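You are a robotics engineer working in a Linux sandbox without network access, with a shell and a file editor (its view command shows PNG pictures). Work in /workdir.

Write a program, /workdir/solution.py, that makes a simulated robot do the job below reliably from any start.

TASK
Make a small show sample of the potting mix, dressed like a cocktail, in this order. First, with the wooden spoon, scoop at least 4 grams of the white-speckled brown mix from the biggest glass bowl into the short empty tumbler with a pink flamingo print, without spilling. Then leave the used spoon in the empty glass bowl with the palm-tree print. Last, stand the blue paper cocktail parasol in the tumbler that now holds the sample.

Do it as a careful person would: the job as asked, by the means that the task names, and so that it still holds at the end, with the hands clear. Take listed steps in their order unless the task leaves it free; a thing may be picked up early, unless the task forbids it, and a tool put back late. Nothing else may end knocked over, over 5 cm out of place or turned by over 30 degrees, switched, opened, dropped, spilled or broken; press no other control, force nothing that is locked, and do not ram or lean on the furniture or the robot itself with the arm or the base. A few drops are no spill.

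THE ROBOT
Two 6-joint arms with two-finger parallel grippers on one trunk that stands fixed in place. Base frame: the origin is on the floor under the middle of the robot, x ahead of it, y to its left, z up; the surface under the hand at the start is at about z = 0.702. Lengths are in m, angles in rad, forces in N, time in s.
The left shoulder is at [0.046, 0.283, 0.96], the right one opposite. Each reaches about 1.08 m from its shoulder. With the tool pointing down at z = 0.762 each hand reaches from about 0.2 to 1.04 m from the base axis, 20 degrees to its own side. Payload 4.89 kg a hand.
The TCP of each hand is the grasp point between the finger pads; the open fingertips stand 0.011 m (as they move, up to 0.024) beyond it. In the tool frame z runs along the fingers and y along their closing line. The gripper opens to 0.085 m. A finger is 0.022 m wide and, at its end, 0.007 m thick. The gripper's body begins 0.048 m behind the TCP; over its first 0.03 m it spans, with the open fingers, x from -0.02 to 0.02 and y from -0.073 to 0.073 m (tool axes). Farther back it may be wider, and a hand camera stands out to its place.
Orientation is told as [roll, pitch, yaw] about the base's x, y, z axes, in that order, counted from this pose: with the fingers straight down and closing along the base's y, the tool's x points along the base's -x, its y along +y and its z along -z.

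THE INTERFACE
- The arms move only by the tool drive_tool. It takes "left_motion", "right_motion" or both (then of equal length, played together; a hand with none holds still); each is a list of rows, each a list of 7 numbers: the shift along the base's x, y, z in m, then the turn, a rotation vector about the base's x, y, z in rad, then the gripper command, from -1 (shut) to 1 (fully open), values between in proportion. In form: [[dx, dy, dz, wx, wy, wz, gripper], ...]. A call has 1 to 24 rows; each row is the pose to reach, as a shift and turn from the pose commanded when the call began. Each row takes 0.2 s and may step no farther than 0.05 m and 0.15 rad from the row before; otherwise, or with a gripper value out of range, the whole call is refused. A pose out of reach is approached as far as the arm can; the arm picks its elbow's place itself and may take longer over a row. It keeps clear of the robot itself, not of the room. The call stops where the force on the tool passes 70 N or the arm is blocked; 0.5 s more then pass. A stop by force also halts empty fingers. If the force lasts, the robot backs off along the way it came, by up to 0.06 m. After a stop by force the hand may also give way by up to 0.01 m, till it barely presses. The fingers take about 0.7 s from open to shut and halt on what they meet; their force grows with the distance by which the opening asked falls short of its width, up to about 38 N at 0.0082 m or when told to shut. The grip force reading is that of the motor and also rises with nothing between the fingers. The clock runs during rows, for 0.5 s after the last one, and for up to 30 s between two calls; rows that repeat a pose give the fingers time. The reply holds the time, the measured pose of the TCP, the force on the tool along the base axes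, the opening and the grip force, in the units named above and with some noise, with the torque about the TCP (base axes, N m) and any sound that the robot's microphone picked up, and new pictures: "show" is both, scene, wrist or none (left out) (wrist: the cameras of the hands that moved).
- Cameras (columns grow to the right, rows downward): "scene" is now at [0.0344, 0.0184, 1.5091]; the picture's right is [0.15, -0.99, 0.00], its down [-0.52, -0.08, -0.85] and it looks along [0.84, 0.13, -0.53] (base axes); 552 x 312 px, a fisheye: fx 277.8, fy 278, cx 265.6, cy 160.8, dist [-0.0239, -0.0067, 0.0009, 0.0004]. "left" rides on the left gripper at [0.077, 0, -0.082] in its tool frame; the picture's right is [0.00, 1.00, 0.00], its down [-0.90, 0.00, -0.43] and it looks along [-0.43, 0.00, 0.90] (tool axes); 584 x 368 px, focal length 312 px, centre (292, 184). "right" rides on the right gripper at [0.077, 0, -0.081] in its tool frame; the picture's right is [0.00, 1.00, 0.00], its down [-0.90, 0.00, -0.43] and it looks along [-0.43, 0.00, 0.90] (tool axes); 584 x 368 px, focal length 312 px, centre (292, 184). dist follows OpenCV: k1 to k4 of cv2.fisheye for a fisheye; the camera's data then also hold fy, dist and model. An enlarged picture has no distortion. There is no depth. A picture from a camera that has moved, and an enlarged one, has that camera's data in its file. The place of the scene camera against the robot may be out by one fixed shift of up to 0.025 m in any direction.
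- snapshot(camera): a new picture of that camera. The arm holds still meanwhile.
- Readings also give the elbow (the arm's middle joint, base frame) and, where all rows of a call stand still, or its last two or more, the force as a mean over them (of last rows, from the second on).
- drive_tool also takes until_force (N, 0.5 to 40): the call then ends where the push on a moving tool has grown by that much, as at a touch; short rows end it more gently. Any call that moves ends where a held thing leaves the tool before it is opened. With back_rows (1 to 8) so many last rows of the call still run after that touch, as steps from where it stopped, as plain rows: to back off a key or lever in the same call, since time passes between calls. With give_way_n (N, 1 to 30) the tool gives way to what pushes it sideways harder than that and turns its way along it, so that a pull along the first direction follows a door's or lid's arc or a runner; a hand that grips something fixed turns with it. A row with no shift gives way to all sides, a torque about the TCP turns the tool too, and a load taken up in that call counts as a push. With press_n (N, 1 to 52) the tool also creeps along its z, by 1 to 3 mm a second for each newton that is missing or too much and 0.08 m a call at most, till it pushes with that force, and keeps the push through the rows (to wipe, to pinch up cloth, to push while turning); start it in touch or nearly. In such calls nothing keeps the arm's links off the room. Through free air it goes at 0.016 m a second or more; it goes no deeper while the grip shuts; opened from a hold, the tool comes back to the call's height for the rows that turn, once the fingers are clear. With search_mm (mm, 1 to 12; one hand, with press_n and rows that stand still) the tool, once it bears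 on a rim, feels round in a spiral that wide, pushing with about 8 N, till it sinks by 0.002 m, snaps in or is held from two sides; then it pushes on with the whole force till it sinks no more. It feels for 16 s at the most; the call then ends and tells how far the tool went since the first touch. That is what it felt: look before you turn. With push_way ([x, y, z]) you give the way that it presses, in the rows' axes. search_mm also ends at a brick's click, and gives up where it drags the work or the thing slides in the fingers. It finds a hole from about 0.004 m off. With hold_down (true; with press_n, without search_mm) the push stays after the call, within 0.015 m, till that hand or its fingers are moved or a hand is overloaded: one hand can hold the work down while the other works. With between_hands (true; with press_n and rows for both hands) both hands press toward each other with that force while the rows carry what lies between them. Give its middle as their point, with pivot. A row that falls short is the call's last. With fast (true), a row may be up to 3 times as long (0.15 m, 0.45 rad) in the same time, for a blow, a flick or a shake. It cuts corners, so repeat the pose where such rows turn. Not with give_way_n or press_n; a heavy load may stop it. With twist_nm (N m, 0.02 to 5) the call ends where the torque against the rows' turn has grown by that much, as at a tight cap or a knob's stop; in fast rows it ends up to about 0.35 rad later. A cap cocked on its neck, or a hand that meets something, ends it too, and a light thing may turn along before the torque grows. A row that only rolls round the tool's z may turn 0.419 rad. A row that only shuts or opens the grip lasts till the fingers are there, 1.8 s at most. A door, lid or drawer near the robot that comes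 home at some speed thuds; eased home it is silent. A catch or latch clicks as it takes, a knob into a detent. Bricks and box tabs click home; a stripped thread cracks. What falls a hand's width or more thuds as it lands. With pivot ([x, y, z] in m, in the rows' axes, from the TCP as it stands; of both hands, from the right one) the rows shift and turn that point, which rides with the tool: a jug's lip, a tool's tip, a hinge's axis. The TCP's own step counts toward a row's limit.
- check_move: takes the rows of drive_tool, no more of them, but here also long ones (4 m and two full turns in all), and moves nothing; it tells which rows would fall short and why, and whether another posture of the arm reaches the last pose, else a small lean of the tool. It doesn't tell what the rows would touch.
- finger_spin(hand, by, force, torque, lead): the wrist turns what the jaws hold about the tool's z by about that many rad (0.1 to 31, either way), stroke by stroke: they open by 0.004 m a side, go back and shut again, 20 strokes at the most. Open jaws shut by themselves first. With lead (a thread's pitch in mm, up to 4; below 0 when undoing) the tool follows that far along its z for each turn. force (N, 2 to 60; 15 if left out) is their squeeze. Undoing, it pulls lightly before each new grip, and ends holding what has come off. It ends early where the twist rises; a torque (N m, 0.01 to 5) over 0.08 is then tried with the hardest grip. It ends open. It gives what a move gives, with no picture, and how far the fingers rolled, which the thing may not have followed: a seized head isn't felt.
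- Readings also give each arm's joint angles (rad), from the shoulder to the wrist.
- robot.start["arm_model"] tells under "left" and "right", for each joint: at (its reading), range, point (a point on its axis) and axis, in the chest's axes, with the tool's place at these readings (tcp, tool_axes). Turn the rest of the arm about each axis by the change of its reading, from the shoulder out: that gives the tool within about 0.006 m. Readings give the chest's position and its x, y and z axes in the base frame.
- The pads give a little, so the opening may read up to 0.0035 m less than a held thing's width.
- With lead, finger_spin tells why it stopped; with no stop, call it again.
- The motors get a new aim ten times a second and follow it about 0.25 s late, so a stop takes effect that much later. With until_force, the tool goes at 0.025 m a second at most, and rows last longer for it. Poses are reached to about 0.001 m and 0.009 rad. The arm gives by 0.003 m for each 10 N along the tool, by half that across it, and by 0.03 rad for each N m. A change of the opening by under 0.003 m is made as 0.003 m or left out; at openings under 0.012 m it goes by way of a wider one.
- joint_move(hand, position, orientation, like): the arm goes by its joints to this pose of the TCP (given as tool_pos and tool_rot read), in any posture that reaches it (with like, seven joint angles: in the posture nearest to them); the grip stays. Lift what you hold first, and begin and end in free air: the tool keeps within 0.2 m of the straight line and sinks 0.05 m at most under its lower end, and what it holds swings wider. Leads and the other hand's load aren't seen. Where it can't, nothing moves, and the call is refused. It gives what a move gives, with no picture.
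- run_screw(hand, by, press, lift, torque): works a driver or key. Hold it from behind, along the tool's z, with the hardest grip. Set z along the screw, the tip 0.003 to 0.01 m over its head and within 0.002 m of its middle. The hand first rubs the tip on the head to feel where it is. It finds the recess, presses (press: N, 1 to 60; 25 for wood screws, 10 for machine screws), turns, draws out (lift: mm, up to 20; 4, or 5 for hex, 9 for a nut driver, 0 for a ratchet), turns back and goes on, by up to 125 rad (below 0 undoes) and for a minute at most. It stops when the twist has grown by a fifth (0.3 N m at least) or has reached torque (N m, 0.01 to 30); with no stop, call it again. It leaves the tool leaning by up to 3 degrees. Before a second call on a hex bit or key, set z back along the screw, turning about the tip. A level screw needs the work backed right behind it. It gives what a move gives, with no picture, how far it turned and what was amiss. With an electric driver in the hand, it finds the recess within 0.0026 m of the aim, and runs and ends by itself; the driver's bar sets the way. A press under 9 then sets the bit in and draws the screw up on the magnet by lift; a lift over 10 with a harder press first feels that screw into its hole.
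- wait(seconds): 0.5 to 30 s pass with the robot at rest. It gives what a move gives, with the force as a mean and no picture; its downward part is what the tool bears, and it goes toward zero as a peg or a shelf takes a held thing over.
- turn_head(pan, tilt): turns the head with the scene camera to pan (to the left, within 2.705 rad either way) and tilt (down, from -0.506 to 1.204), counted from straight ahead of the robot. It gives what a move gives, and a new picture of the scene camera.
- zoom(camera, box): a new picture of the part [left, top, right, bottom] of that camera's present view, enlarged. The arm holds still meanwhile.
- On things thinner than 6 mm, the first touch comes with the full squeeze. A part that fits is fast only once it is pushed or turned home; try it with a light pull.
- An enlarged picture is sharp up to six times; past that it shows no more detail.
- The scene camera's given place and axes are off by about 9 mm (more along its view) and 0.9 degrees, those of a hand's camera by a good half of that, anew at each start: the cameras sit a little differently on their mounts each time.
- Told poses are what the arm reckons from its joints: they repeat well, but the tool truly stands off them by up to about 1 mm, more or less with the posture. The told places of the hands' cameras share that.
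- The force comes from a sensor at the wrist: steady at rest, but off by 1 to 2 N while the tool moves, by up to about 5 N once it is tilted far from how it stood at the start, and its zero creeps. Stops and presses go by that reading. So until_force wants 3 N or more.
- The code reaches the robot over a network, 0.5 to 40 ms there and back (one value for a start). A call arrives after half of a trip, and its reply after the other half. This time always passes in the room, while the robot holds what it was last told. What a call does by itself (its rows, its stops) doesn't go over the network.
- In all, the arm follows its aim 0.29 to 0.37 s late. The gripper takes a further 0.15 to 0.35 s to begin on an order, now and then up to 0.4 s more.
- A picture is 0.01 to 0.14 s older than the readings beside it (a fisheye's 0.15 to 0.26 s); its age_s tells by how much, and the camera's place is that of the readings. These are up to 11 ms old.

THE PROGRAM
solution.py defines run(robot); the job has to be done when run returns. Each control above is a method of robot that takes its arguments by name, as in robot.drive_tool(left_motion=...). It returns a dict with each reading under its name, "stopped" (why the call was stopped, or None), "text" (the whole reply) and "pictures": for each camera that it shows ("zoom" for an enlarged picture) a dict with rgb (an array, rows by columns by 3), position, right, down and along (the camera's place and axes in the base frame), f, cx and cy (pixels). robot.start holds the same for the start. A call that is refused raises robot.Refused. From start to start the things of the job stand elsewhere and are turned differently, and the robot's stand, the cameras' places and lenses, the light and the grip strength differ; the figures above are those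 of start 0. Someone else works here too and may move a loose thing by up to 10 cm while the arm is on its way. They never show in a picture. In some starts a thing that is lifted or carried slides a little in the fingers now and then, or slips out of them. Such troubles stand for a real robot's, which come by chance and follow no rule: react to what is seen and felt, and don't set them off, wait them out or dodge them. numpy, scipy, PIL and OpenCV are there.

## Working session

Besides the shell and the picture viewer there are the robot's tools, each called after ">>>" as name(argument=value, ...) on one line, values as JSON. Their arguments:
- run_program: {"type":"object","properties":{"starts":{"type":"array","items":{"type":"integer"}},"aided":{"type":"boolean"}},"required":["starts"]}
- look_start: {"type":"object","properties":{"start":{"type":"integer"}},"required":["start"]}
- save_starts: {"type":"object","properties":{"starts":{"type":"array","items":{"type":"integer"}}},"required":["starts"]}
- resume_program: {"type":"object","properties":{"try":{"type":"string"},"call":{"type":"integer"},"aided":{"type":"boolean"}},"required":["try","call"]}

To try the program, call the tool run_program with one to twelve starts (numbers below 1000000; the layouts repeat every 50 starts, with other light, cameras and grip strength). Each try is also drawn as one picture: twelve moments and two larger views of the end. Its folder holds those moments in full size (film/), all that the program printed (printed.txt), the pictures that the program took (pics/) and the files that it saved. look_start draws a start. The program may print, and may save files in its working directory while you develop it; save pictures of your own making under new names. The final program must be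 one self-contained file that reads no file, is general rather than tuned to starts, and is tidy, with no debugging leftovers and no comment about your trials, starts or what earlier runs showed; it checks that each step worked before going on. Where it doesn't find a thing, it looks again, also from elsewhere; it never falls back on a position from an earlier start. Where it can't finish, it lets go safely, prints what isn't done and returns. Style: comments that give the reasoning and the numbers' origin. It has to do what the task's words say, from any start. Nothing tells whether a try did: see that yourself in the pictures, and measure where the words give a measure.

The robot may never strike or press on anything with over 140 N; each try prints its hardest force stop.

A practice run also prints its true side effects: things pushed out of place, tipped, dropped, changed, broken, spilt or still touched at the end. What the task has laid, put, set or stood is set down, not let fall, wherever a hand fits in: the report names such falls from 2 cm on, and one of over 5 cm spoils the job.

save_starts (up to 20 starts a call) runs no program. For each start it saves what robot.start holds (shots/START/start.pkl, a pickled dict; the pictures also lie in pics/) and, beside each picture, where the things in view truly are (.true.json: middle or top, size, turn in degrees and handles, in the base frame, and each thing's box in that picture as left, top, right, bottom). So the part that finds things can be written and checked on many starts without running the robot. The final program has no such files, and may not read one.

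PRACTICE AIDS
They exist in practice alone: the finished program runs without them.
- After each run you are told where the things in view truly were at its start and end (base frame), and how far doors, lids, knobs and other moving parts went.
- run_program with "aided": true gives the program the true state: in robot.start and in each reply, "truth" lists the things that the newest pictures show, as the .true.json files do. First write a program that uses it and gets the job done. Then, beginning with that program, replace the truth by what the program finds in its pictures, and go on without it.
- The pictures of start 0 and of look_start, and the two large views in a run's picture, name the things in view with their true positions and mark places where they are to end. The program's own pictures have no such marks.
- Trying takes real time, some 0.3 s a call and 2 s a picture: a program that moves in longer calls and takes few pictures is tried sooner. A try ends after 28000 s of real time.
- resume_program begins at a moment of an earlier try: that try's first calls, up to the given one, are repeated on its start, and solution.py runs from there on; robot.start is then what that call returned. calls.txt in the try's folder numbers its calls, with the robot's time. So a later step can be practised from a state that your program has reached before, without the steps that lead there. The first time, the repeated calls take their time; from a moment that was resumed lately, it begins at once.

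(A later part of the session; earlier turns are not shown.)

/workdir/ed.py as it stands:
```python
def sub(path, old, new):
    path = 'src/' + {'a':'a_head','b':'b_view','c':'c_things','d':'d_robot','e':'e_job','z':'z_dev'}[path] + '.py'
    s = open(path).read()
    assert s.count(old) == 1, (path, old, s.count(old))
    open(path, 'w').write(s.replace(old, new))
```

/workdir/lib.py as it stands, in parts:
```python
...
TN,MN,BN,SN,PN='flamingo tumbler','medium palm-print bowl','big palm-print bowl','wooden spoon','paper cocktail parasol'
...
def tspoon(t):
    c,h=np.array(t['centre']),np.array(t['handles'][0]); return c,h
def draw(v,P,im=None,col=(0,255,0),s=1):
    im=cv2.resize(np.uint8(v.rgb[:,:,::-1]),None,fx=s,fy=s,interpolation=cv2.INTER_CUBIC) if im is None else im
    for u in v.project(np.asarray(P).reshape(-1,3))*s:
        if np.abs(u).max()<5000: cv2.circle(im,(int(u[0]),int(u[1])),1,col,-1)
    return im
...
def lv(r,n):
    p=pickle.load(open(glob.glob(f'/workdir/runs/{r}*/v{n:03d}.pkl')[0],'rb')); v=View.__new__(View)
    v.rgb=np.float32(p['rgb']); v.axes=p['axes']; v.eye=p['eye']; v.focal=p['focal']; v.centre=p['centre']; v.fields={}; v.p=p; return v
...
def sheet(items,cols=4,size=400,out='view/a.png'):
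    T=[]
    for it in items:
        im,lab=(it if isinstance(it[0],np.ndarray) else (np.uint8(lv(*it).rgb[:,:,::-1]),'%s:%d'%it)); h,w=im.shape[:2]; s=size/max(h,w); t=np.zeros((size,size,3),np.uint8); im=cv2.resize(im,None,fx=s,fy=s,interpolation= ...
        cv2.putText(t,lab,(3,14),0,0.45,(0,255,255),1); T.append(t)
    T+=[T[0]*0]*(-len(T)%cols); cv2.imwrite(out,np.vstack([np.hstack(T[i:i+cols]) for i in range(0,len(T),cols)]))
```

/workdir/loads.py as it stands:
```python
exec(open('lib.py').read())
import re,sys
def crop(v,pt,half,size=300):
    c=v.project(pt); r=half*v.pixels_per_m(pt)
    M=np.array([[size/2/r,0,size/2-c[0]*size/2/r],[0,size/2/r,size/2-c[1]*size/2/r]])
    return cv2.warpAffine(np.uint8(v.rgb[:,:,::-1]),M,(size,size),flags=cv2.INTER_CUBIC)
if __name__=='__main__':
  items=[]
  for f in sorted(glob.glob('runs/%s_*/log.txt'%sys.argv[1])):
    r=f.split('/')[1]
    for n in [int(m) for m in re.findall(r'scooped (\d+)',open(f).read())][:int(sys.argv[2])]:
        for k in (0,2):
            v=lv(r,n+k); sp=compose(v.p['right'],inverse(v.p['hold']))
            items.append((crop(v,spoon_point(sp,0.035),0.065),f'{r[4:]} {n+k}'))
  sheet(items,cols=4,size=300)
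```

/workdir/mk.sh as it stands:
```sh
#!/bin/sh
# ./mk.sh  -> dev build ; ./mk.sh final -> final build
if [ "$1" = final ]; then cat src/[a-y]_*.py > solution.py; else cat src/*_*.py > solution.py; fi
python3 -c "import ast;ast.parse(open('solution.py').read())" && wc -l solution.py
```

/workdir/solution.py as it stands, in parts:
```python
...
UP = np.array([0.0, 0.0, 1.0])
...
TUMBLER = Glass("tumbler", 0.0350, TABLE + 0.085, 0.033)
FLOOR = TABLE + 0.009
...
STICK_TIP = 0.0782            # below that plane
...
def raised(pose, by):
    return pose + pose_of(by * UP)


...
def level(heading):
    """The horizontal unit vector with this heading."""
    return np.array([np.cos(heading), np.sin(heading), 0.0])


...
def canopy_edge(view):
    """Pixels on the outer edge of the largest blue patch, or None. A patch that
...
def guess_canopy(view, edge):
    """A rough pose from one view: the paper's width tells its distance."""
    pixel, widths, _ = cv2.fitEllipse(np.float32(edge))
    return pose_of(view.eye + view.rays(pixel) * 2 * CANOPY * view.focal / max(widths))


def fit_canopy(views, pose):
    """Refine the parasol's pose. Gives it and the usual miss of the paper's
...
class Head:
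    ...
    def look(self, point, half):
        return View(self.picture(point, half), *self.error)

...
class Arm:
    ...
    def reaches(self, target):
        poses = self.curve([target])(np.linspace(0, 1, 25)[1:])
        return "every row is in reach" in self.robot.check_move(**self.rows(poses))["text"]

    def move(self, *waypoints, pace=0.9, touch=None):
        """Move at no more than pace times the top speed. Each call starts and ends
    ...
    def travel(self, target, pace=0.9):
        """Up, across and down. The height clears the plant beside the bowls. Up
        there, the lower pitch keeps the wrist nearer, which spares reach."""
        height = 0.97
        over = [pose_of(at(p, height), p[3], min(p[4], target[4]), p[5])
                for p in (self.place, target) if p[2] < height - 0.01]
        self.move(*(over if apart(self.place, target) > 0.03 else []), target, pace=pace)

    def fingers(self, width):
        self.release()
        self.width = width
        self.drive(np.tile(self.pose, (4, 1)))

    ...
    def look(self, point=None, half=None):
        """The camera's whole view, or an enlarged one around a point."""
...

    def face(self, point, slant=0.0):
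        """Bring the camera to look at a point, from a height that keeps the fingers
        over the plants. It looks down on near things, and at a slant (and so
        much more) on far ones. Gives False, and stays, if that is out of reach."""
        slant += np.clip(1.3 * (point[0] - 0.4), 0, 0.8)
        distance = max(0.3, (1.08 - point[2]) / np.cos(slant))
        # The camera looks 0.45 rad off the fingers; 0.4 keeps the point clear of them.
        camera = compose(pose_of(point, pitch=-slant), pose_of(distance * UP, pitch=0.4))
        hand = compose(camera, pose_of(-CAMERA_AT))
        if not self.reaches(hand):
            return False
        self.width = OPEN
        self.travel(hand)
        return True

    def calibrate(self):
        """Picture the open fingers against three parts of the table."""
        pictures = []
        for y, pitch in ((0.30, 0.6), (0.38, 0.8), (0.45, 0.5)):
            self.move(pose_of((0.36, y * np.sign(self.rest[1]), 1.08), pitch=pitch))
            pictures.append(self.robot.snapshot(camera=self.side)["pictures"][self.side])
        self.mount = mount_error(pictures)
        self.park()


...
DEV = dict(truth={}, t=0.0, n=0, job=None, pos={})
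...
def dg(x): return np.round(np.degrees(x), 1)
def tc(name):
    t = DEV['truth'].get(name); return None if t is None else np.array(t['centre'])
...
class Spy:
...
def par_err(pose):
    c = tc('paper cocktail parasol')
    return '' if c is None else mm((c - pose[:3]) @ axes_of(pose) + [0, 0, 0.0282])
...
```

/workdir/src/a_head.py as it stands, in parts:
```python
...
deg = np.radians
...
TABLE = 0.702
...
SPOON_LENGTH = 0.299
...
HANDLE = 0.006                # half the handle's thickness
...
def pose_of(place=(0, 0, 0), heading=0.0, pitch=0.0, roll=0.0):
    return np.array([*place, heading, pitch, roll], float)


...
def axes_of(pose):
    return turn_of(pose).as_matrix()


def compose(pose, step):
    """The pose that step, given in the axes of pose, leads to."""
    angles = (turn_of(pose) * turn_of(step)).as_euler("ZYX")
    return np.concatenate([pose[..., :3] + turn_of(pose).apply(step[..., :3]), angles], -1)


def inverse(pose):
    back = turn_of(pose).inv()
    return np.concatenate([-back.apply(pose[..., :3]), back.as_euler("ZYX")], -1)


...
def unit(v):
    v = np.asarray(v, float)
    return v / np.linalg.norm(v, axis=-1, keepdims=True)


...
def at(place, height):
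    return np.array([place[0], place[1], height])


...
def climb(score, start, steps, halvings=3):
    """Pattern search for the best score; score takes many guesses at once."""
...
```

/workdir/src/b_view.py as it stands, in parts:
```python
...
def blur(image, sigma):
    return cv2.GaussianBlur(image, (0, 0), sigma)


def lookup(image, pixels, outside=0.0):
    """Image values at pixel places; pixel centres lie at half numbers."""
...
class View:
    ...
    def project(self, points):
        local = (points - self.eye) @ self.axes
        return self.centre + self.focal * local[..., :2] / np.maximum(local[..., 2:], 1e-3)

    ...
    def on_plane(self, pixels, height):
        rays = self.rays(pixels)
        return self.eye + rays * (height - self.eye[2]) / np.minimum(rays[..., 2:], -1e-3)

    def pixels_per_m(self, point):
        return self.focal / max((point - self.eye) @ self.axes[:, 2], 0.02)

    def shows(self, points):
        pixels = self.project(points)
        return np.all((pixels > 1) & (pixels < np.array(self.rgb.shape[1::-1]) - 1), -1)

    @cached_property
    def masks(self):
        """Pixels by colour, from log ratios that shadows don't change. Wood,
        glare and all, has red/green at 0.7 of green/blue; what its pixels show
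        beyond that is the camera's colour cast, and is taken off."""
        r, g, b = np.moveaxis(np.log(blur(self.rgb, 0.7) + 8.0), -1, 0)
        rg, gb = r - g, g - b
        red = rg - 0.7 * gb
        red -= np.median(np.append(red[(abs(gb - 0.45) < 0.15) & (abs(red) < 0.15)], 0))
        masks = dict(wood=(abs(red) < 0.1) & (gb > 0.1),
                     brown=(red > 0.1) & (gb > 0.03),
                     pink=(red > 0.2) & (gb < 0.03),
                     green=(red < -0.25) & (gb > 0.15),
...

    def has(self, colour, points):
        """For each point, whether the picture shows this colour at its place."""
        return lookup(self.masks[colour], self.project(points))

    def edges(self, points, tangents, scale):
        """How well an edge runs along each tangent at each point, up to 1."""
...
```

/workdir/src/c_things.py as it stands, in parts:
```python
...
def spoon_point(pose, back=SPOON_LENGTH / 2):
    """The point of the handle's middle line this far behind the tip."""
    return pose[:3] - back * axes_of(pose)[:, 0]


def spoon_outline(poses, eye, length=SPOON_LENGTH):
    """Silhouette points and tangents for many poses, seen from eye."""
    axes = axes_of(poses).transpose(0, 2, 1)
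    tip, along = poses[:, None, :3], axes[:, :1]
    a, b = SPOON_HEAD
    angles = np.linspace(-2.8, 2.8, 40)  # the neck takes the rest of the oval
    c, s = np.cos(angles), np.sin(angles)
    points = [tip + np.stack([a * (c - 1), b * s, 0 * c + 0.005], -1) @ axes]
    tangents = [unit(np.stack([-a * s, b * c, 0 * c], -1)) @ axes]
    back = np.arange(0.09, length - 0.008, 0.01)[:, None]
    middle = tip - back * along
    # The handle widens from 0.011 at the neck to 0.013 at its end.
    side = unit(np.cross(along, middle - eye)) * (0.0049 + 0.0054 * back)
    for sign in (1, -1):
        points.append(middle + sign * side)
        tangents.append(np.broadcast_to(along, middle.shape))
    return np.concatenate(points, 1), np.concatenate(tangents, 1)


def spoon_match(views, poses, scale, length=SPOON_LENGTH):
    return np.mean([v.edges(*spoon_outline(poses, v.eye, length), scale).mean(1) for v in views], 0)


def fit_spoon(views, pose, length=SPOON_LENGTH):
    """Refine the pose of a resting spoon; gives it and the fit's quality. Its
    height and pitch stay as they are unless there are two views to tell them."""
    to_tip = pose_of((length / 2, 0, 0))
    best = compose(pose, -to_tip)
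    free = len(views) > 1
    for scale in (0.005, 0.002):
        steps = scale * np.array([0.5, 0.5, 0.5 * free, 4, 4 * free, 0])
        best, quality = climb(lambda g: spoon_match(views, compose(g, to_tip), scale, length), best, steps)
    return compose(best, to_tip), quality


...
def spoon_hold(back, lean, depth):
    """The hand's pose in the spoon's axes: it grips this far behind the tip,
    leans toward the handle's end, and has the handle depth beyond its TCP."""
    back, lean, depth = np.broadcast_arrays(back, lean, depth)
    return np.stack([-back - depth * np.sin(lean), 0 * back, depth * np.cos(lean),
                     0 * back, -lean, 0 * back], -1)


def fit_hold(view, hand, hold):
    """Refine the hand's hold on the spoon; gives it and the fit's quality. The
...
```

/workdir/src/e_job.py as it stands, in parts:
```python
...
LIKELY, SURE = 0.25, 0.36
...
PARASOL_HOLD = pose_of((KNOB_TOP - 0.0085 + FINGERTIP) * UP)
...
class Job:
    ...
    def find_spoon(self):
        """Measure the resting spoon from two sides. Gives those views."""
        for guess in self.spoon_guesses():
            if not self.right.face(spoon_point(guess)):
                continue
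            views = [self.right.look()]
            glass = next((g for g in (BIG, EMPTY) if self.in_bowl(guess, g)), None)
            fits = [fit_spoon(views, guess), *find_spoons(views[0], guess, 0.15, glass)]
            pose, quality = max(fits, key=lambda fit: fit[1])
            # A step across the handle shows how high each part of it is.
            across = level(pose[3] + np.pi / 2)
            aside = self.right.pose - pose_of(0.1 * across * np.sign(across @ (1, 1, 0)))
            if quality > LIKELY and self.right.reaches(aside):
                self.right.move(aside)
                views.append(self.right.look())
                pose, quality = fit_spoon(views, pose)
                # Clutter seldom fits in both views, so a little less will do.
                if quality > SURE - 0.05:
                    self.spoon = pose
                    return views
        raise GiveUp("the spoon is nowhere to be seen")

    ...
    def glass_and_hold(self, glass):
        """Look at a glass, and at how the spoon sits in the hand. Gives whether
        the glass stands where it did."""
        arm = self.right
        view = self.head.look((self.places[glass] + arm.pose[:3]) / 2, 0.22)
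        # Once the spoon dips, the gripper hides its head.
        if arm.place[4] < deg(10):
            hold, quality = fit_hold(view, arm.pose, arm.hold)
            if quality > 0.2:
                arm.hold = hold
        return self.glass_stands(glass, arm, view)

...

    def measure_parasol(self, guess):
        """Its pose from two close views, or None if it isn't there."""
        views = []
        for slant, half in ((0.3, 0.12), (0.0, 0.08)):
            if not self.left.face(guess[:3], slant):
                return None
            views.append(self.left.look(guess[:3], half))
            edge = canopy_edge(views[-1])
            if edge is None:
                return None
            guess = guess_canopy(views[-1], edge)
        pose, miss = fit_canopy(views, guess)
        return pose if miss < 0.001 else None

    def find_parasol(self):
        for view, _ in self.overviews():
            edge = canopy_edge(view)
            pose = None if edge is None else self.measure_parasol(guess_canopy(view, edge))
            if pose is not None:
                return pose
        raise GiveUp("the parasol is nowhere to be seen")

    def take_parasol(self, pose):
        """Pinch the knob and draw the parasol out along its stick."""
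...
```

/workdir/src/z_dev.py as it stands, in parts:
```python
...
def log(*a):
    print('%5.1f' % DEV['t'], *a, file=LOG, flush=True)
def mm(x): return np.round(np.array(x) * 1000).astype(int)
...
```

```bash
cd /workdir && cat > t.py <<'EOF'
exec(open('loads.py').read().split("if __name__")[0])
its=[]
for r in sorted(glob.glob('runs/02[234]_*')):
    r=r[5:]
    m=re.findall(r'spoon (\d+) ',open(f'runs/{r}/log.txt').read())
    if not m: continue
    n=int(m[0]); vs=[lv(r,n),lv(r,n+1)]; P=lv(r,n+2).p['spoon']
    t=vs[0].p['truth'][SN]; c,h=tspoon(t); T=pose_of(at(c+0.1495*unit(at(c-h,0)),TABLE+HANDLE),np.arctan2(*(c-h)[1::-1]))
    f=[fit_spoon([v],T) for v in vs]
    d=lambda p:mm((spoon_point(p)-spoon_point(T))[:2])
    print(r[1:],'free %.0f/%.1f q%.2f'%(1000*(spoon_point(P)[2]-TABLE),np.degrees(P[4]),spoon_match(vs,P[None],.002)[0]),d(P),'single',*[(str(d(p)),round(q,2)) for p,q in f])
    if r in('024_start2','024_start7'):
        for v in vs: its.append((draw(v,spoon_outline(P[None],v.eye)[0],s=2),r))
sheet(its,cols=2,size=700)
EOF
python3 t.py; python3 -c "
import cv2; im=cv2.imread('/workdir/view/a.png'); import numpy as np; cv2.imwrite('/workdir/view/a.png',np.vstack([im[:440],im[700:1140]]))"
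```

```text
22_start0 free 1/0.9 q0.59 [3.6 0.8] single ('[ 2.2 -0.7]', 0.6) ('[-4.9 -2.7]', 0.5)
22_start1 free -0/-0.4 q0.63 [1.  3.4] single ('[-0.6  1.6]', 0.55) ('[-1.7  1.7]', 0.6)
22_start2 free -16/-6.7 q0.58 [3.5 1.9] single ('[-2.1 -1.3]', 0.59) ('[-9.  -1.1]', 0.54)
22_start4 free -12/-4.6 q0.59 [3.9 1.8] single ('[-1.2 -1.4]', 0.55) ('[-8.6 -1.6]', 0.54)
22_start5 free 1/-0.3 q0.61 [1.7 3.9] single ('[0.4 2. ]', 0.59) ('[-6.4  3.1]', 0.54)
22_start9 free 1/0.3 q0.56 [3.1 2.2] single ('[1.7 0.3]', 0.59) ('[0.8 1.5]', 0.5)
23_start1 free -0/-0.2 q0.62 [1.2 3.6] single ('[-0.4  1.6]', 0.55) ('[-1.6  1.7]', 0.6)
23_start10 free -4/0.2 q0.59 [2.5 2.1] single ('[ 0.7 -0.9]', 0.61) ('[-1.3 -0.7]', 0.47)
23_start11 free 5/0.8 q0.59 [-1.1  2.5] single ('[-1.4  1.2]', 0.63) ('[-1.4  2.8]', 0.54)
23_start2 free -18/-7.4 q0.58 [4.7 2.4] single ('[-1.6 -1.1]', 0.58) ('[-8.5 -1.3]', 0.55)
24_start10 free -2/0.3 q0.58 [2.1 1.8] single ('[ 0.9 -1. ]', 0.62) ('[-0.6 -1.3]', 0.49)
24_start11 free 2/0.4 q0.60 [-0.   3.3] single ('[-0.9  1.8]', 0.64) ('[-1.4  3.3]', 0.54)
24_start14 free 0/0.4 q0.56 [-0.8  1.5] single ('[-2.1 -0.4]', 0.6) ('[-3.1  0.3]', 0.5)
24_start2 free -18/-7.2 q0.59 [4.8 2.4] single ('[-1.6 -1.4]', 0.58) ('[-8.7 -1.4]', 0.55)
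24_start7 free -17/-9.0 q0.53 [ 5.3 -3.2] single ('[-0.2  0.1]', 0.59) ('[-1.6  0.4]', 0.49)
24_start8 free 2/-1.1 q0.54 [1.5 0.3] single ('[0.9 0.8]', 0.53) ('[-6.7 -0.5]', 0.46)
```

View /workdir/view/a.png

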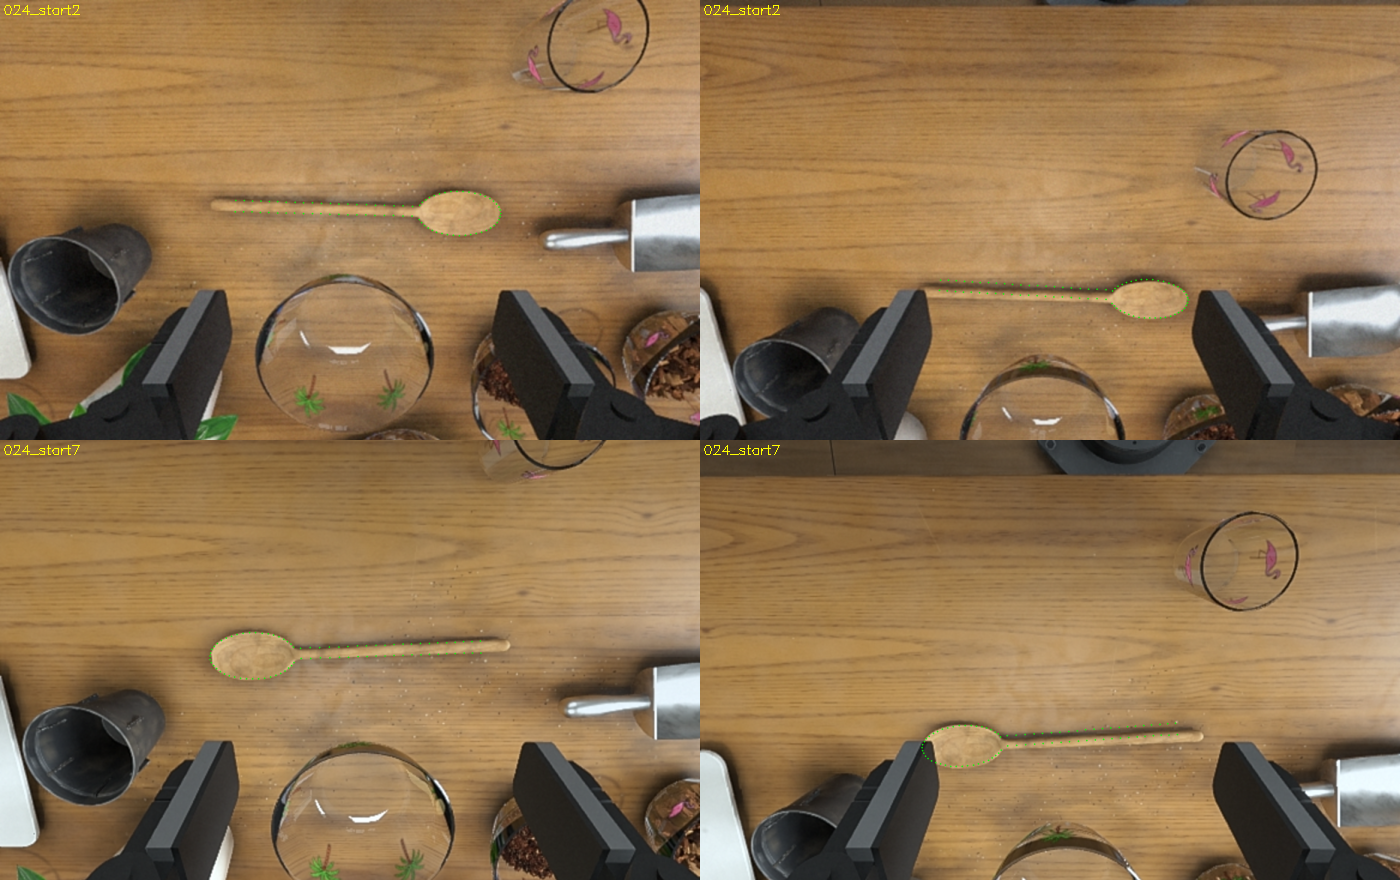

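```bash
cd /workdir && cat > t.py <<'EOF'
exec(open('loads.py').read().split("if __name__")[0])
old=spoon_match
def shade(v):
    if 'L' not in v.fields: v.fields['L']=blur(np.log(v.rgb.mean(2)+12),0.7)
    return v.fields['L']
def new(views,poses,scale,length=SPOON_LENGTH):
    tot=0
    for v in views:
        P,T=spoon_outline(poses,v.eye,length); e=v.edges(P,T,scale)
        k=(P.shape[1]-40)//2; a,b=P[:,40:40+k],P[:,40+k:]
        L=lambda X:lookup(shade(v),v.project(X))
        m=(a+b)/2; c=L(m)-(L(m+(a-b)*0.9)+L(m-(a-b)*0.9))/2
        w=np.clip(1+c/0.2,0,1)
        e[:,40:]*=np.tile(w,2)
        tot=tot+e.mean(1)
    return tot/len(views)
rng=np.random.default_rng(0)
res={'old':[], 'new':[]}
for r in sorted(glob.glob('runs/02[234]_*')):
    r=r[5:]
    for n in map(int,re.findall(r' spoon (\d+) ',open(f'runs/{r}/log.txt').read())):
        vs=[lv(r,n),lv(r,n+1)]
        t=vs[0].p['truth'][SN]; c,h=tspoon(t)
        try: P=lv(r,n+2).p['spoon']
        except IndexError: continue
        kind='table' if c[2]<0.715 else 'big' if c[2]>0.798 else 'empty'
        g=pose_of(at(P,TABLE+HANDLE),P[3]) if kind=='table' else vs[0].p['spoon']
        for name,f in (('old',old),('new',new)):
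            spoon_match=f
            p1,q1=fit_spoon(vs[:1],g); p,q=fit_spoon(vs,p1)
            res[name].append((kind,*((c-p[:3])@axes_of(p)+[.1495,0,-.002]),*((h-p[:3])@axes_of(p)+[.2095,0,0]),q,q1))
for name in res:
    for kind in ('table','big','empty'):
        A=np.array([x[1:] for x in res[name] if x[0]==kind]); print(name,kind,len(A),'min',mm(A.min(0)[:6]),'max',mm(A.max(0)[:6]),'q',A[:,6:].min(0),A[:,6:].mean(0))
EOF
python3 t.py
```

```text
old table 17 min [-3.9 -5.4  1.6 -3.9 -7.8  1. ] max [ 2.1  5.1 32.6  2.8  8.5 44. ] q [0.527 0.53 ] [0.577 0.584]
old big 46 min [-156.5 -220.7   -0.6  -98.9 -167.2    0.1] max [  2.6   1.5 200.4   3.5   1.8 228. ] q [0. 0.] [0.456 0.401]
old empty 9 min [-3.5 -1.3  0.5 -2.9 -0.8  1.5] max [0.7 0.6 4.5 1.5 0.9 5.9] q [0.386 0.354] [0.423 0.414]
new table 17 min [-3.7 -1.4  2.3 -3.8 -1.8  1.7] max [ 0.3  3.7 10.   0.9  4.3  9.8] q [0.527 0.53 ] [0.584 0.584]
new big 46 min [-156.5 -220.7   -0.6  -98.9 -167.2    0.1] max [  3.7   1.5 200.4   4.    1.8 228. ] q [0. 0.] [0.451 0.401]
new empty 9 min [-3.3 -1.2  0.5 -2.7 -0.9  1.4] max [1.4 0.6 4.3 2.3 0.9 5.7] q [0.38  0.351] [0.42  0.412]
```

```bash
cd /workdir && python3 - <<'EOF'
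from ed import sub
sub('b','''    def has(self, colour, points):''','''    @cached_property
    def lightness(self):
        return blur(np.log(self.rgb.mean(2) + 12.0), 0.7)

    def has(self, colour, points):''')
sub('c','''    """Silhouette points and tangents for many poses, seen from eye."""''','''    """Silhouette points and anticlockwise tangents for many poses, seen from eye."""''')
sub('c','''np.broadcast_to(along, middle.shape)''','''np.broadcast_to(sign * along, middle.shape)''')
sub('c','''    return np.mean([v.edges(*spoon_outline(poses, v.eye, length), scale).mean(1) for v in views], 0)
''','''    """How well each pose's outline shows. The band of shadow beside the handle
    has such edges too, so those that are darker inside count for less."""
    scores = []
    for view in views:
        points, tangents = spoon_outline(poses, view.eye, length)
        outward = 0.005 * unit(np.cross(tangents, view.eye - points))
        inside, outside = (lookup(view.lightness, view.project(points + s * outward)) for s in (-1, 1))
        weights = np.clip(1 + (inside - outside) / 0.3, 0, 1)
        scores.append((weights * view.edges(points, tangents, scale)).mean(1))
    return np.mean(scores, 0)
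''')
EOF
python3 - <<'EOF'
s=open('/workdir/t.py').read()
s=s.replace("old=spoon_match\n","cur=spoon_match\nold=lambda views,poses,scale,length=SPOON_LENGTH: np.mean([v.edges(*spoon_outline(poses, v.eye, length), scale).mean(1) for v in views], 0)\n").replace("(('old',old),('new',new))","(('old',old),('new',new),('cur',cur))").replace("{'old':[], 'new':[]}","{'old':[], 'new':[],'cur':[]}").replace("else vs[0].p['spoon']","else P")
s+='''
H={k:[] for k in res}
for r in sorted(glob.glob('runs/02[234]_*')):
    r=r[5:]
    for n in map(int,re.findall(r' hold (\\d+) ',open(f'runs/{r}/log.txt').read())):
        v=lv(r,n); c,h=tspoon(v.p['truth'][SN])
        if v.p['hold'][2]>0.04: continue
        for name,f in (('old',old),('new',new),('cur',cur)):
            spoon_match=f; hd,q=fit_hold(v,v.p['right'],v.p['hold']); p=compose(v.p['right'],inverse(hd))
            H[name].append((*((c-p[:3])@axes_of(p)+[.1495,0,-.002]),*((h-p[:3])@axes_of(p)+[.2095,0,0]),q))
for k in H:
    A=np.array(H[k]); print(k,len(A),'mean',mm(A.mean(0)[:6]),'sd',mm(A.std(0)[:6]),'min',mm(A.min(0)[:3]),'max',mm(A.max(0)[:3]),'q',np.percentile(A[:,6],[0,10,50]))
'''
open('/workdir/t.py','w').write(s)
EOF
python3 t.py
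```

```text
old table 17 min [-3.9 -5.4  1.6 -3.9 -7.8  1. ] max [ 2.1  5.1 32.6  2.8  8.5 44. ] q [0.527 0.53 ] [0.577 0.584]
old big 46 min [-6.1 -1.3 -0.3 -5.8 -1.3  0.4] max [2.6 1.5 5.9 3.4 1.8 6.9] q [0.384 0.339] [0.464 0.451]
old empty 9 min [-3.2 -1.3  0.4 -2.6 -0.8  1.4] max [0.7 0.5 4.5 1.5 0.9 6. ] q [0.386 0.38 ] [0.423 0.434]
new table 17 min [-3.7 -1.4  2.3 -3.8 -1.8  1.7] max [ 0.3  3.7 10.   0.9  4.3  9.8] q [0.527 0.53 ] [0.584 0.584]
new big 46 min [-7.9 -1.3 -0.3 -7.8 -1.3  0.4] max [4.2 1.4 5.7 4.5 1.8 6.7] q [0.375 0.339] [0.459 0.451]
new empty 9 min [-3.3 -1.3  0.3 -2.6 -0.8  1.2] max [0.3 0.5 4.2 1.1 0.9 5.5] q [0.383 0.377] [0.421 0.433]
cur table 17 min [ -3.8  -7.6   0.8  -3.9 -10.4  -0.8] max [ 0.2  8.2  8.8  1.2 12.5 10.3] q [0.297 0.332] [0.401 0.391]
cur big 46 min [ -7.2  -7.3  -0.8  -7.  -11.1  -0.5] max [ 4.7  8.1 10.3  4.5 12.2 12.7] q [0.185 0.14 ] [0.271 0.24 ]
cur empty 9 min [-5.8 -1.1  0.4 -5.2 -0.6  1.7] max [2.  5.7 6.8 2.3 8.5 8.6] q [0.277 0.263] [0.298 0.28 ]
old 136 mean [-2.2 -0.3  1.4 -1.6  0.1  2.1] sd [2.9 0.4 2.4 2.9 0.4 3. ] min [-10.3  -1.   -4. ] max [9.1 0.5 6.2] q [0.186 0.269 0.325]
new 136 mean [-2.  -0.3  1.4 -1.4  0.1  2.2] sd [2.9 0.4 2.3 2.9 0.4 3.5] min [-9.6 -1.  -3.5] max [6.4 0.5 7.4] q [0.14  0.219 0.283]
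cur 136 mean [-2.5 -0.3  1.3 -1.8  0.1  1.3] sd [6.8 0.4 2.6 6.8 0.4 4.7] min [-17.1  -1.   -4.8] max [16.   0.5  6.2] q [0.121 0.154 0.213]
```

```bash
cd /workdir && cp src_bak1/b_view.py src/b_view.py && python3 - <<'EOF'
from ed import sub
sub('c','''    """Silhouette points and anticlockwise tangents for many poses, seen from eye."""''','''    """Silhouette points and tangents for many poses, seen from eye."""''')
sub('c','''np.broadcast_to(sign * along, middle.shape)''','''np.broadcast_to(along, middle.shape)''')
s=open('src/c_things.py').read(); a=s.index('''    """How well each pose's outline shows.'''); b=s.index('def fit_spoon')
open('src/c_things.py','w').write(s[:a]+'''    return np.mean([v.edges(*spoon_outline(poses, v.eye, length), scale).mean(1) for v in views], 0)\n\n\n'''+s[b:])
EOF
cat > t.py <<'EOF'
exec(open('loads.py').read().split("if __name__")[0])
res=[]
for r in sorted(glob.glob('runs/02[234]_*')):
    r=r[5:]
    for n in map(int,re.findall(r' spoon (\d+) ',open(f'runs/{r}/log.txt').read())):
        vs=[lv(r,n),lv(r,n+1)]
        t=vs[0].p['truth'][SN]; c,h=tspoon(t)
        try: P=lv(r,n+2).p['spoon']
        except IndexError: continue
        kind='table' if c[2]<0.715 else 'big' if c[2]>0.798 else 'empty'
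        q=spoon_match(vs,P[None],.002)[0]
        tip,end=(vs[0].on_plane(vs[0].project(spoon_point(P,b)),TABLE+HANDLE) for b in (0,.25))
        p,q1=fit_spoon(vs[:1],pose_of(tip,np.arctan2(*(tip-end)[1::-1])))
        qf=spoon_match(vs,p[None],.002)[0]
        res.append((kind,*((c-p[:3])@axes_of(p)+[.1495,0,-.002]),*((h-p[:3])@axes_of(p)+[.2095,0,0]),qf/q,q1))
for kind in ('table','big','empty'):
    A=np.array([x[1:] for x in res if x[0]==kind]); print(kind,len(A),'min',mm(A.min(0)[:6]),'max',mm(A.max(0)[:6]),'ratio',A[:,6:].min(0),A[:,6:].max(0))
EOF
python3 t.py
```

```text
table 17 min [-2.1 -2.2  0.  -2.1 -1.2  0. ] max [1.5 2.3 0.  2.4 3.1 0. ] ratio [0.803 0.53 ] [0.989 0.637]
big 46 min [-59.   13.4  99.  -54.5  16.2 122. ] max [-16.8  26.1 108.  -11.1  29.9 130. ] ratio [0.138 0.277] [0.391 0.49 ]
empty 9 min [ 14.1   2.5  78.   22.8   4.1 109. ] max [ 24.1   5.1  79.   34.5   8.4 113. ] ratio [0.35  0.251] [0.555 0.435]
```

```bash
cd /workdir && python3 - <<'EOF'
from ed import sub
sub('c','''def find_spoons(view, place, half, glass=None):''','''def measure_spoon(views, pose):
    """As fit_spoon, from a view from above and another. Seen aslant on the table,
    its shadow can pass for it, so if it may be lying flat the first view decides."""
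    pose, quality = fit_spoon(views, pose)
    tip, end = (views[0].on_plane(views[0].project(spoon_point(pose, back)), TABLE + HANDLE)
                for back in (0, SPOON_LENGTH))
    flat, _ = fit_spoon(views[:1], pose_of(tip, np.arctan2(tip[1] - end[1], tip[0] - end[0])))
    return flat if spoon_match(views, flat[None], 0.002)[0] > 0.7 * quality else pose, quality


def find_spoons(view, place, half, glass=None):''')
sub('e','''                pose, quality = fit_spoon(views, pose)
                # Clutter''','''                pose, quality = measure_spoon(views, pose)
                # Clutter''')
EOF
cat > t.py <<'EOF'
exec(open('loads.py').read().split("if __name__")[0])
def fh(view, hand, hold, k, ka):
    lean = -hold[4]
    back, depth = -hold[0] - hold[2] * np.tan(lean), hold[2] / np.cos(lean)
    across = pose_of(unit(np.cross(axes_of(compose(hand, inverse(hold)))[:, 0], hand[:3] - view.eye)))
    def score(g, scale):
        poses = compose(hand, inverse(spoon_hold(g[:, 0], g[:, 1], depth)))
        return spoon_match([view], poses + g[:, 2:] * across, scale)-k*((g[:,0]-back)/.01)**2-ka*(g[:,2]/.004)**2
    guesses = np.array(list(itertools.product(back + np.arange(-0.021, 0.007, 0.003), lean + deg(np.arange(-9, 25, 1.5)), np.arange(-0.004, 0.005, 0.002))))
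    best = guesses[np.argmax(score(guesses, 0.003))]
    best, quality = climb(lambda g: score(g, 0.002), best, [0.001, 0.01, 0.001])
    return spoon_hold(best[0], best[1], depth), quality
K=[None,(0,0),(.02,0),(.05,0),(.1,0),(.05,.02)]; H={k:[] for k in K}
for r in sorted(glob.glob('runs/02[234]_*')):
    r=r[5:]; cur=None
    for l in open(f'runs/{r}/log.txt'):
        if 'grip True' in l: cur=None
        m=re.search(r' hold (\d+) ',l)
        if not m: continue
        v=lv(r,int(m[1])); c,h=tspoon(v.p['truth'][SN])
        if v.p['hold'][2]>0.04: continue
        if cur is None: cur={k:v.p['hold'] for k in K}
        for k in K:
            q=0
            if k: cur[k],q=fh(v,v.p['right'],cur[k],*k)
            p=compose(v.p['right'],inverse(cur[k])); ec=(c-p[:3])@axes_of(p)+[.1495,0,-.002]; eh=(h-p[:3])@axes_of(p)+[.2095,0,0]
            H[k].append((ec[0],ec[2],eh[2],ec[2]+(ec[2]-eh[2]+.001)*2.5,q,p[3]>1,-cur[k][4]>.5))
for k in H:
  for name,f in (('tumb',lambda A:A[:,5]>0),('work',lambda A:(A[:,5]==0)&(A[:,6]>0)),('carry',lambda A:A[:,6]==0)):
    A=np.array(H[k]); A=A[f(A)]; print(k,name,len(A),'mean',mm(A.mean(0)[:4]),'sd',mm(A.std(0)[:4]),'min',mm(A.min(0)[[0,3]]),'max',mm(A.max(0)[[0,3]]),'q %.2f'%A[:,4].min())
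EOF
python3 t.py
```

```text
None tumb 58 mean [-2.5  1.3  2.6  0.6] sd [3.5 2.2 1.9 4. ] min [-11.4  -9.3] max [3.9 7.6] q 0.00
None work 58 mean [-2.8  1.4  2.3  1.5] sd [4.4 2.5 2.5 3.7] min [-18.   -8.4] max [4.8 6.7] q 0.00
None carry 20 mean [-2.3  1.   2.8 -1.2] sd [ 1.7  4.5  2.6 10.4] min [ -5.7 -33.6] max [0.5 9.2] q 0.00
(0, 0) tumb 58 mean [-1.3  1.2  1.5  2.8] sd [1.6 2.4 3.4 4.6] min [ -4.8 -11.2] max [ 3.  15.8] q 0.19
(0, 0) work 58 mean [-2.6  1.4  2.3  1.5] sd [3.2 2.5 2.7 2.7] min [-8.  -5.8] max [6.8 7. ] q 0.23
(0, 0) carry 20 mean [-3.6  2.1  3.2  2.1] sd [4.  2.2 2.2 3.6] min [-10.3 -10.4] max [9.1 7.5] q 0.33
(0.02, 0) tumb 58 mean [-1.4  1.2  1.7  2.5] sd [1.6 2.3 3.1 4. ] min [ -4.6 -11.2] max [ 2.9 13.2] q 0.19
(0.02, 0) work 58 mean [-2.7  1.4  2.3  1.6] sd [2.5 2.5 2.7 2.7] min [-7.7 -5.6] max [4. 7.] q 0.23
(0.02, 0) carry 20 mean [-3.1  2.   3.1  1.8] sd [3.4 2.2 2.1 3.3] min [-7.8 -9.9] max [8.7 5.9] q 0.32
(0.05, 0) tumb 58 mean [-1.7  1.3  2.   1.9] sd [1.4 2.4 3.5 3.8] min [ -4.7 -11. ] max [1.6 8.8] q 0.19
(0.05, 0) work 58 mean [-2.8  1.3  2.2  1.7] sd [2.2 2.6 3.  2.7] min [-7.6 -5.8] max [3.1 7.2] q 0.23
(0.05, 0) carry 20 mean [-2.5  1.9  3.1  1.6] sd [2.7 1.9 2.1 2.7] min [-5.5 -7.2] max [6.6 5.9] q 0.30
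(0.1, 0) tumb 58 mean [-1.9  1.3  2.1  1.6] sd [1.4 2.4 3.2 3.7] min [ -5.2 -10.8] max [1.6 8.8] q 0.19
(0.1, 0) work 58 mean [-2.9  1.3  2.   2. ] sd [2.6 2.7 3.6 2.9] min [-12.2  -5.5] max [1.4 9.6] q 0.21
(0.1, 0) carry 20 mean [-2.5  2.   3.1  1.7] sd [2.2 1.8 2.1 2.2] min [-5.5 -4.1] max [4.3 5.9] q 0.29
(0.05, 0.02) tumb 58 mean [-1.7  1.3  2.2  1.5] sd [1.4 2.4 3.6 3.5] min [-5.5 -8.1] max [1.6 8.8] q 0.19
(0.05, 0.02) work 58 mean [-2.8  1.3  2.2  1.7] sd [2.3 2.6 3.  2.7] min [-8.3 -5.8] max [3.1 7.1] q 0.22
(0.05, 0.02) carry 20 mean [-2.8  2.   3.1  1.9] sd [1.7 1.6 2.  1.8] min [-5.5 -2.2] max [0.7 5.6] q 0.29
```

```bash
cd /workdir && python3 - <<'EOF'
from ed import sub
sub('c','''        return spoon_match([view], poses + g[:, 2:] * across, scale)
''','''        # Seen from behind, a slide looks much like a pivot, but is seldom over 0.005.
        doubt = 0.05 * ((g[:, 0] - back) / 0.01) ** 2 + 0.02 * (g[:, 2] / 0.004) ** 2
        return spoon_match([view], poses + g[:, 2:] * across, scale) - doubt
''')
sub('e','if quality > 0.2:','if quality > 0.17:')
sub('d','''    def calibrate(self):''','''    def step(self, shift):
        """Shift the hand for a second view, if that is in reach."""
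        aside = self.pose + pose_of(shift)
        return self.reaches(aside) and self.move(aside)

    def calibrate(self):''')
sub('d','''    def face(self, point, slant=0.0):
        """Bring the camera to look at a point, from a height that keeps the fingers
        over the plants. It looks down on near things, and at a slant (and so
        much more) on far ones. Gives False, and stays, if that is out of reach."""
        slant += np.clip''','''    def face(self, point):
        """Bring the camera to look at a point, from a height that keeps the fingers
        over the plants: down on near things, and at a slant on far ones. Gives
        False, and stays, if that is out of reach."""
        slant = np.clip''')
sub('e','''            aside = self.right.pose - pose_of(0.1 * across * np.sign(across @ (1, 1, 0)))
            if quality > LIKELY and self.right.reaches(aside):
                self.right.move(aside)
''','''            if quality > LIKELY and self.right.step(-0.1 * across * np.sign(across @ (1, 1, 0))):
''')
s=open('src/e_job.py').read(); a=s.index('    def measure_parasol'); b=s.index('    def find_parasol')
open('src/e_job.py','w').write(s[:a]+'''    def measure_parasol(self, guess):
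        """Its pose from two close views, or None if it isn't there."""
        arm = self.left
        if not arm.face(guess[:3]):
            return None
        first = arm.look(guess[:3], 0.12)
        edge = canopy_edge(first)
        if edge is None or not arm.step((-0.03, -0.12, 0)):
            return None
        guess = guess_canopy(first, edge)
        views = [first, arm.look(guess[:3], 0.06)]
        # A disc looks alike leaning either way, so the fit starts from several leans.
        leans = deg([(25, 0), (-25, 0), (0, 25), (0, -25), (-60, 0)])
        pose, miss = min((fit_canopy(views, guess + pose_of((0, 0, 0), 0, *lean)) for lean in leans),
                         key=lambda fit: fit[1])
        return pose if miss < 0.001 else None

'''+s[b:])
EOF
cat > exp_par.py <<'EOF'

def run(robot):
    spy = Spy(robot)
    pics = {s: spy.snapshot(camera=s)['pictures'][s] for s in ('left', 'right')}
    spy.start = dict(robot.start, pictures=pics)
    j = Job(spy); arm = j.left
    arm.width = 0; arm.hold = PARASOL_HOLD; arm.taken_at = arm.place
    j.head.look(np.array([0.4, 0, 0.75]), 0.3)
    T = at(tc('flamingo tumbler'), TUMBLER.rim); j.places[TUMBLER] = T
    def setdown(r, head, lean, drop=0.002):
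        tip = at(T, FLOOR + drop) + r * level(deg(head))
        axis = np.cos(deg(lean)) * UP + np.sin(deg(lean)) * level(deg(head))
        P = compose(pose_of(tip, 0, np.arctan2(axis[0], axis[2]), -np.arcsin(axis[1])), pose_of(STICK_TIP * UP))
        arm.travel(pose_of(at(T, TUMBLER.rim + STICK_TIP + 0.02)))
        arm.move(pose_of(at(T, FLOOR + STICK_TIP + 0.035)))
        ok = arm.move(P, touch=3)
        j.head.look(T, 0.1); t0 = DEV['truth']['paper cocktail parasol']['tilt']; e = par_err(arm.place)
        pose = arm.place
        arm.fingers(0.03); arm.move(raised(arm.pose, 0.1))
        if arm.mount[0] == 0: arm.calibrate()
        p = j.measure_parasol(pose)
        t = DEV['truth']['paper cocktail parasol']
        print((r, head, lean), ok, 'held', t0, e, '-> tilt', t['tilt'], 'z', t['centre'][2], 'fit', None if p is None else (dg(p[4:]), par_err(p)))
        return p
    for v in VARIANTS:
        p = setdown(*v)
        if p is None or not j.take_parasol(p): print('no retake'); break
VARIANTS = [(0, 120, 4), (0.016, -60, 12), (0.012, 120, 13), (0.020, -60, 9), (0.016, -60, 12)]
EOF
./mk.sh; cat exp_par.py >> solution.py; for s in 10 11 14 2 7 8; do t=$(grep "parasol taken" runs/024_start$s/log.txt | awk '{print $1}'); echo $s $t $(grep " $t s" runs/024_start$s/calls.txt); done
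```

```text
1235 solution.py
10 212.5 153 212.5 s drive_tool
11 326.9 230 326.9 s drive_tool
14 207.0 153 207.0 s drive_tool
2 217.8 157 217.8 s drive_tool
7 217.0 166 217.0 s drive_tool
8 217.5 153 217.5 s drive_tool
```

>>> resume_program(try="024_start10", call=153, aided=true)

```text
start 10: the program ran to its end; ended at 244 s after 26 calls; force stops 0; side effects: none; picture: runs/025_start10/film.png
truly, at the start (base frame, m): wooden spoon middle [0.495, -0.115, 0.71], turned 88.0 degrees; big palm-print bowl middle [0.85, -0.056, 0.758], turned -90.0 degrees; flamingo tumbler middle [0.402, 0.018, 0.745], turned -31.0 degrees; medium palm-print bowl middle [0.625, -0.125, 0.742], turned -85.0 degrees; paper cocktail parasol middle [0.871, 0.169, 0.83], turned -85.0 degrees; potted climbing plant middle [0.74, -0.32, 0.815], turned -90.0 degrees; flour scoop middle [0.515, 0.18, 0.723], turned -86.0 degrees; small flamingo bowl middle [0.66, 0.245, 0.738], turned -35.0 degrees; plain glass tumbler middle [0.565, 0.375, 0.745], turned -20.0 degrees; small nursery pot middle [0.545, -0.37, 0.744], turned -90.0 degrees; small palm-print bowl middle [0.675, 0.075, 0.738], turned -70.0 degrees; palm-print tumbler middle [0.69, 0.385, 0.745], turned 0.0 degrees; flamingo tumbler middle [0.929, -0.21, 0.745], turned -90.0 degrees
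truly, at the end (base frame, m): wooden spoon middle [0.553, -0.154, 0.789], turned 20.0 degrees; big palm-print bowl middle [0.85, -0.056, 0.758], turned -90.0 degrees; flamingo tumbler middle [0.402, 0.018, 0.745], turned -31.0 degrees; medium palm-print bowl middle [0.625, -0.125, 0.742], turned -85.0 degrees; paper cocktail parasol middle [0.39, 0.026, 0.756], turned -90.0 degrees; flour scoop middle [0.515, 0.18, 0.723], turned -86.0 degrees; left table drawer middle [0.405, 0.057, 0.597], slid to 0.0 (shut 0.0, open 0.3); small palm-print bowl middle [0.675, 0.075, 0.738], turned -70.0 degrees; small flamingo bowl middle [0.66, 0.245, 0.738], turned -35.0 degrees; small nursery pot middle [0.545, -0.37, 0.744], turned -90.0 degrees; plain glass tumbler middle [0.565, 0.375, 0.745], turned -20.0 degrees; kitchen scale tare button middle [0.499, -0.63, 0.721], slid to -0.0 (shut 0.0, open 0.002)
truly, parts that move: left table drawer slides from 0 (shut) to 300 (open) mm: 0 at the start, 0 to 0 on the way, 0 at the end; pull-out reading board slides from 0 (shut) to 150 (open) mm: 150 at the start, 150 to 150 on the way, 150 at the end; kitchen scale tare button slides from 0 (shut) to 2 (open) mm: -0 at the start, -0 to -0 on the way, -0 at the end
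(0, 120, 4) True held 6 [ 2  0 -1] -> tilt 28 z 0.756 fit (array([-24.1, -15.4]), array([ 5, -7, 19]))
no retake
```

>>> resume_program(try="024_start7", call=166, aided=true)

```text
start 7: the program ran to its end; ended at 249 s after 26 calls; force stops 0; side effects: none; picture: runs/026_start7/film.png
truly, at the start (base frame, m): wooden spoon middle [0.569, -0.176, 0.71], turned -88.0 degrees; big palm-print bowl middle [0.95, -0.105, 0.758], turned -90.0 degrees; flamingo tumbler middle [0.384, -0.041, 0.745], turned -170.0 degrees; medium palm-print bowl middle [0.725, -0.175, 0.742], turned -85.0 degrees; paper cocktail parasol middle [0.971, 0.12, 0.83], turned -85.0 degrees; small nursery pot middle [0.645, -0.42, 0.744], turned -90.0 degrees; potted climbing plant middle [0.84, -0.37, 0.815], turned -90.0 degrees; flour scoop middle [0.615, 0.13, 0.723], turned -86.0 degrees; kitchen scale middle [0.685, -0.625, 0.711], turned -90.0 degrees; plain glass tumbler middle [0.665, 0.325, 0.745], turned -20.0 degrees; kitchen scale tare button middle [0.599, -0.68, 0.721], slid to -0.0 (shut 0.0, open 0.002); small flamingo bowl middle [0.76, 0.195, 0.738], turned -35.0 degrees; small palm-print bowl middle [0.775, 0.025, 0.738], turned -70.0 degrees; palm-print tumbler middle [0.79, 0.335, 0.745], turned 0.0 degrees
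truly, at the end (base frame, m): wooden spoon middle [0.65, -0.195, 0.789], turned 14.0 degrees; big palm-print bowl middle [0.95, -0.105, 0.758], turned -90.0 degrees; flamingo tumbler middle [0.384, -0.041, 0.745], turned -170.0 degrees; medium palm-print bowl middle [0.725, -0.175, 0.742], turned -85.0 degrees; paper cocktail parasol middle [0.374, -0.032, 0.756], turned -87.0 degrees; left table drawer middle [0.505, 0.007, 0.597], slid to 0.0 (shut 0.0, open 0.3); flour scoop middle [0.615, 0.13, 0.723], turned -86.0 degrees
truly, parts that move: kitchen scale tare button slides from 0 (shut) to 2 (open) mm: -0 at the start, -0 to -0 on the way, -0 at the end; left table drawer slides from 0 (shut) to 300 (open) mm: 0 at the start, 0 to 0 on the way, 0 at the end; pull-out reading board slides from 0 (shut) to 150 (open) mm: 150 at the start, 150 to 150 on the way, 150 at the end
(0, 120, 4) True held 6 [ 0  0 -2] -> tilt 27 z 0.756 fit (array([-21. , -17.4]), array([ 3, -8, 18]))
no retake
```

```bash
cd /workdir && grep mount runs/025_start10/log.txt runs/024_start10/log.txt runs/026_start7/log.txt runs/024_start7/log.txt; sed -i 's/if arm.mount\[0\] == 0: arm.calibrate()/if arm.mount[0] == 0: arm.width = OPEN; arm.calibrate()/; s/^VARIANTS = .*/VARIANTS = [(0.016, -60, 12), (0.012, 120, 13), (0.020, -60, 9), (0.016, -60, 12), (0.018, 30, 10)]/' exp_par.py && ./mk.sh && cat exp_par.py >> solution.py
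```

```text
runs/025_start10/log.txt:234.5 mount left [ 0  6 22] -0.5
runs/024_start10/log.txt:  7.8 mount left [0 1 4] 0.1
runs/024_start10/log.txt: 15.0 mount right [-5  4 -9] 0.2
runs/026_start7/log.txt:239.5 mount left [-3  2 19] 0.3
runs/024_start7/log.txt:  8.1 mount left [-3 -2  1] 0.3
runs/024_start7/log.txt: 15.7 mount right [-8 -2  6] -0.0
1235 solution.py
```

>>> resume_program(try="024_start10", call=153, aided=true)

```text
start 10: the program ran to its end; ended at 347 s after 117 calls; force stops 0; side effects: parasol is still touched; picture: runs/027_start10/film.png
truly, at the start (base frame, m): wooden spoon middle [0.495, -0.115, 0.71], turned 88.0 degrees; big palm-print bowl middle [0.85, -0.056, 0.758], turned -90.0 degrees; flamingo tumbler middle [0.402, 0.018, 0.745], turned -31.0 degrees; medium palm-print bowl middle [0.625, -0.125, 0.742], turned -85.0 degrees; paper cocktail parasol middle [0.871, 0.169, 0.83], turned -85.0 degrees; potted climbing plant middle [0.74, -0.32, 0.815], turned -90.0 degrees; flour scoop middle [0.515, 0.18, 0.723], turned -86.0 degrees; small flamingo bowl middle [0.66, 0.245, 0.738], turned -35.0 degrees; plain glass tumbler middle [0.565, 0.375, 0.745], turned -20.0 degrees; small nursery pot middle [0.545, -0.37, 0.744], turned -90.0 degrees; small palm-print bowl middle [0.675, 0.075, 0.738], turned -70.0 degrees; palm-print tumbler middle [0.69, 0.385, 0.745], turned 0.0 degrees; flamingo tumbler middle [0.929, -0.21, 0.745], turned -90.0 degrees
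truly, at the end (base frame, m): wooden spoon middle [0.553, -0.154, 0.789], turned 20.0 degrees; big palm-print bowl middle [0.85, -0.056, 0.758], turned -90.0 degrees; flamingo tumbler middle [0.403, 0.018, 0.745], turned -33.0 degrees; medium palm-print bowl middle [0.625, -0.125, 0.742], turned -85.0 degrees; paper cocktail parasol middle [0.444, 0.044, 0.872], turned -94.0 degrees; flour scoop middle [0.515, 0.18, 0.723], turned -86.0 degrees; small palm-print bowl middle [0.675, 0.075, 0.738], turned -70.0 degrees; left table drawer middle [0.405, 0.057, 0.597], slid to 0.0 (shut 0.0, open 0.3); small flamingo bowl middle [0.66, 0.245, 0.738], turned -35.0 degrees; plain glass tumbler middle [0.565, 0.375, 0.745], turned -20.0 degrees; small nursery pot middle [0.545, -0.37, 0.744], turned -90.0 degrees; kitchen scale tare button middle [0.499, -0.63, 0.721], slid to -0.0 (shut 0.0, open 0.002)
truly, parts that move: kitchen scale tare button slides from 0 (shut) to 2 (open) mm: -0 at the start, -0 to -0 on the way, -0 at the end; pull-out reading board slides from 0 (shut) to 150 (open) mm: 150 at the start, 150 to 150 on the way, 150 at the end; left table drawer slides from 0 (shut) to 300 (open) mm: 0 at the start, 0 to 0 on the way, 0 at the end
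(0.016, -60, 12) True held 11 [2 0 0] -> tilt 21 z 0.758 fit (array([ 2.9, 24.6]), array([-1,  0,  2]))
(0.012, 120, 13) True held 11 [-4  0 -2] -> tilt 15 z 0.759 fit (array([ -4.4, -15.1]), array([ 0, -2,  1]))
(0.02, -60, 9) True held 9 [-2  0 -1] -> tilt 9 z 0.76 fit (array([5. , 7.9]), array([-1,  0,  1]))
(0.016, -60, 12) True held 12 [-1  0 -2] -> tilt 13 z 0.76 fit (array([ 8.2, 12.3]), array([0, 0, 2]))
(0.018, 30, 10) True held 10 [-1  0  0] -> tilt 12 z 0.76 fit (array([10.7, -6.2]), array([-1, -2,  1]))
```

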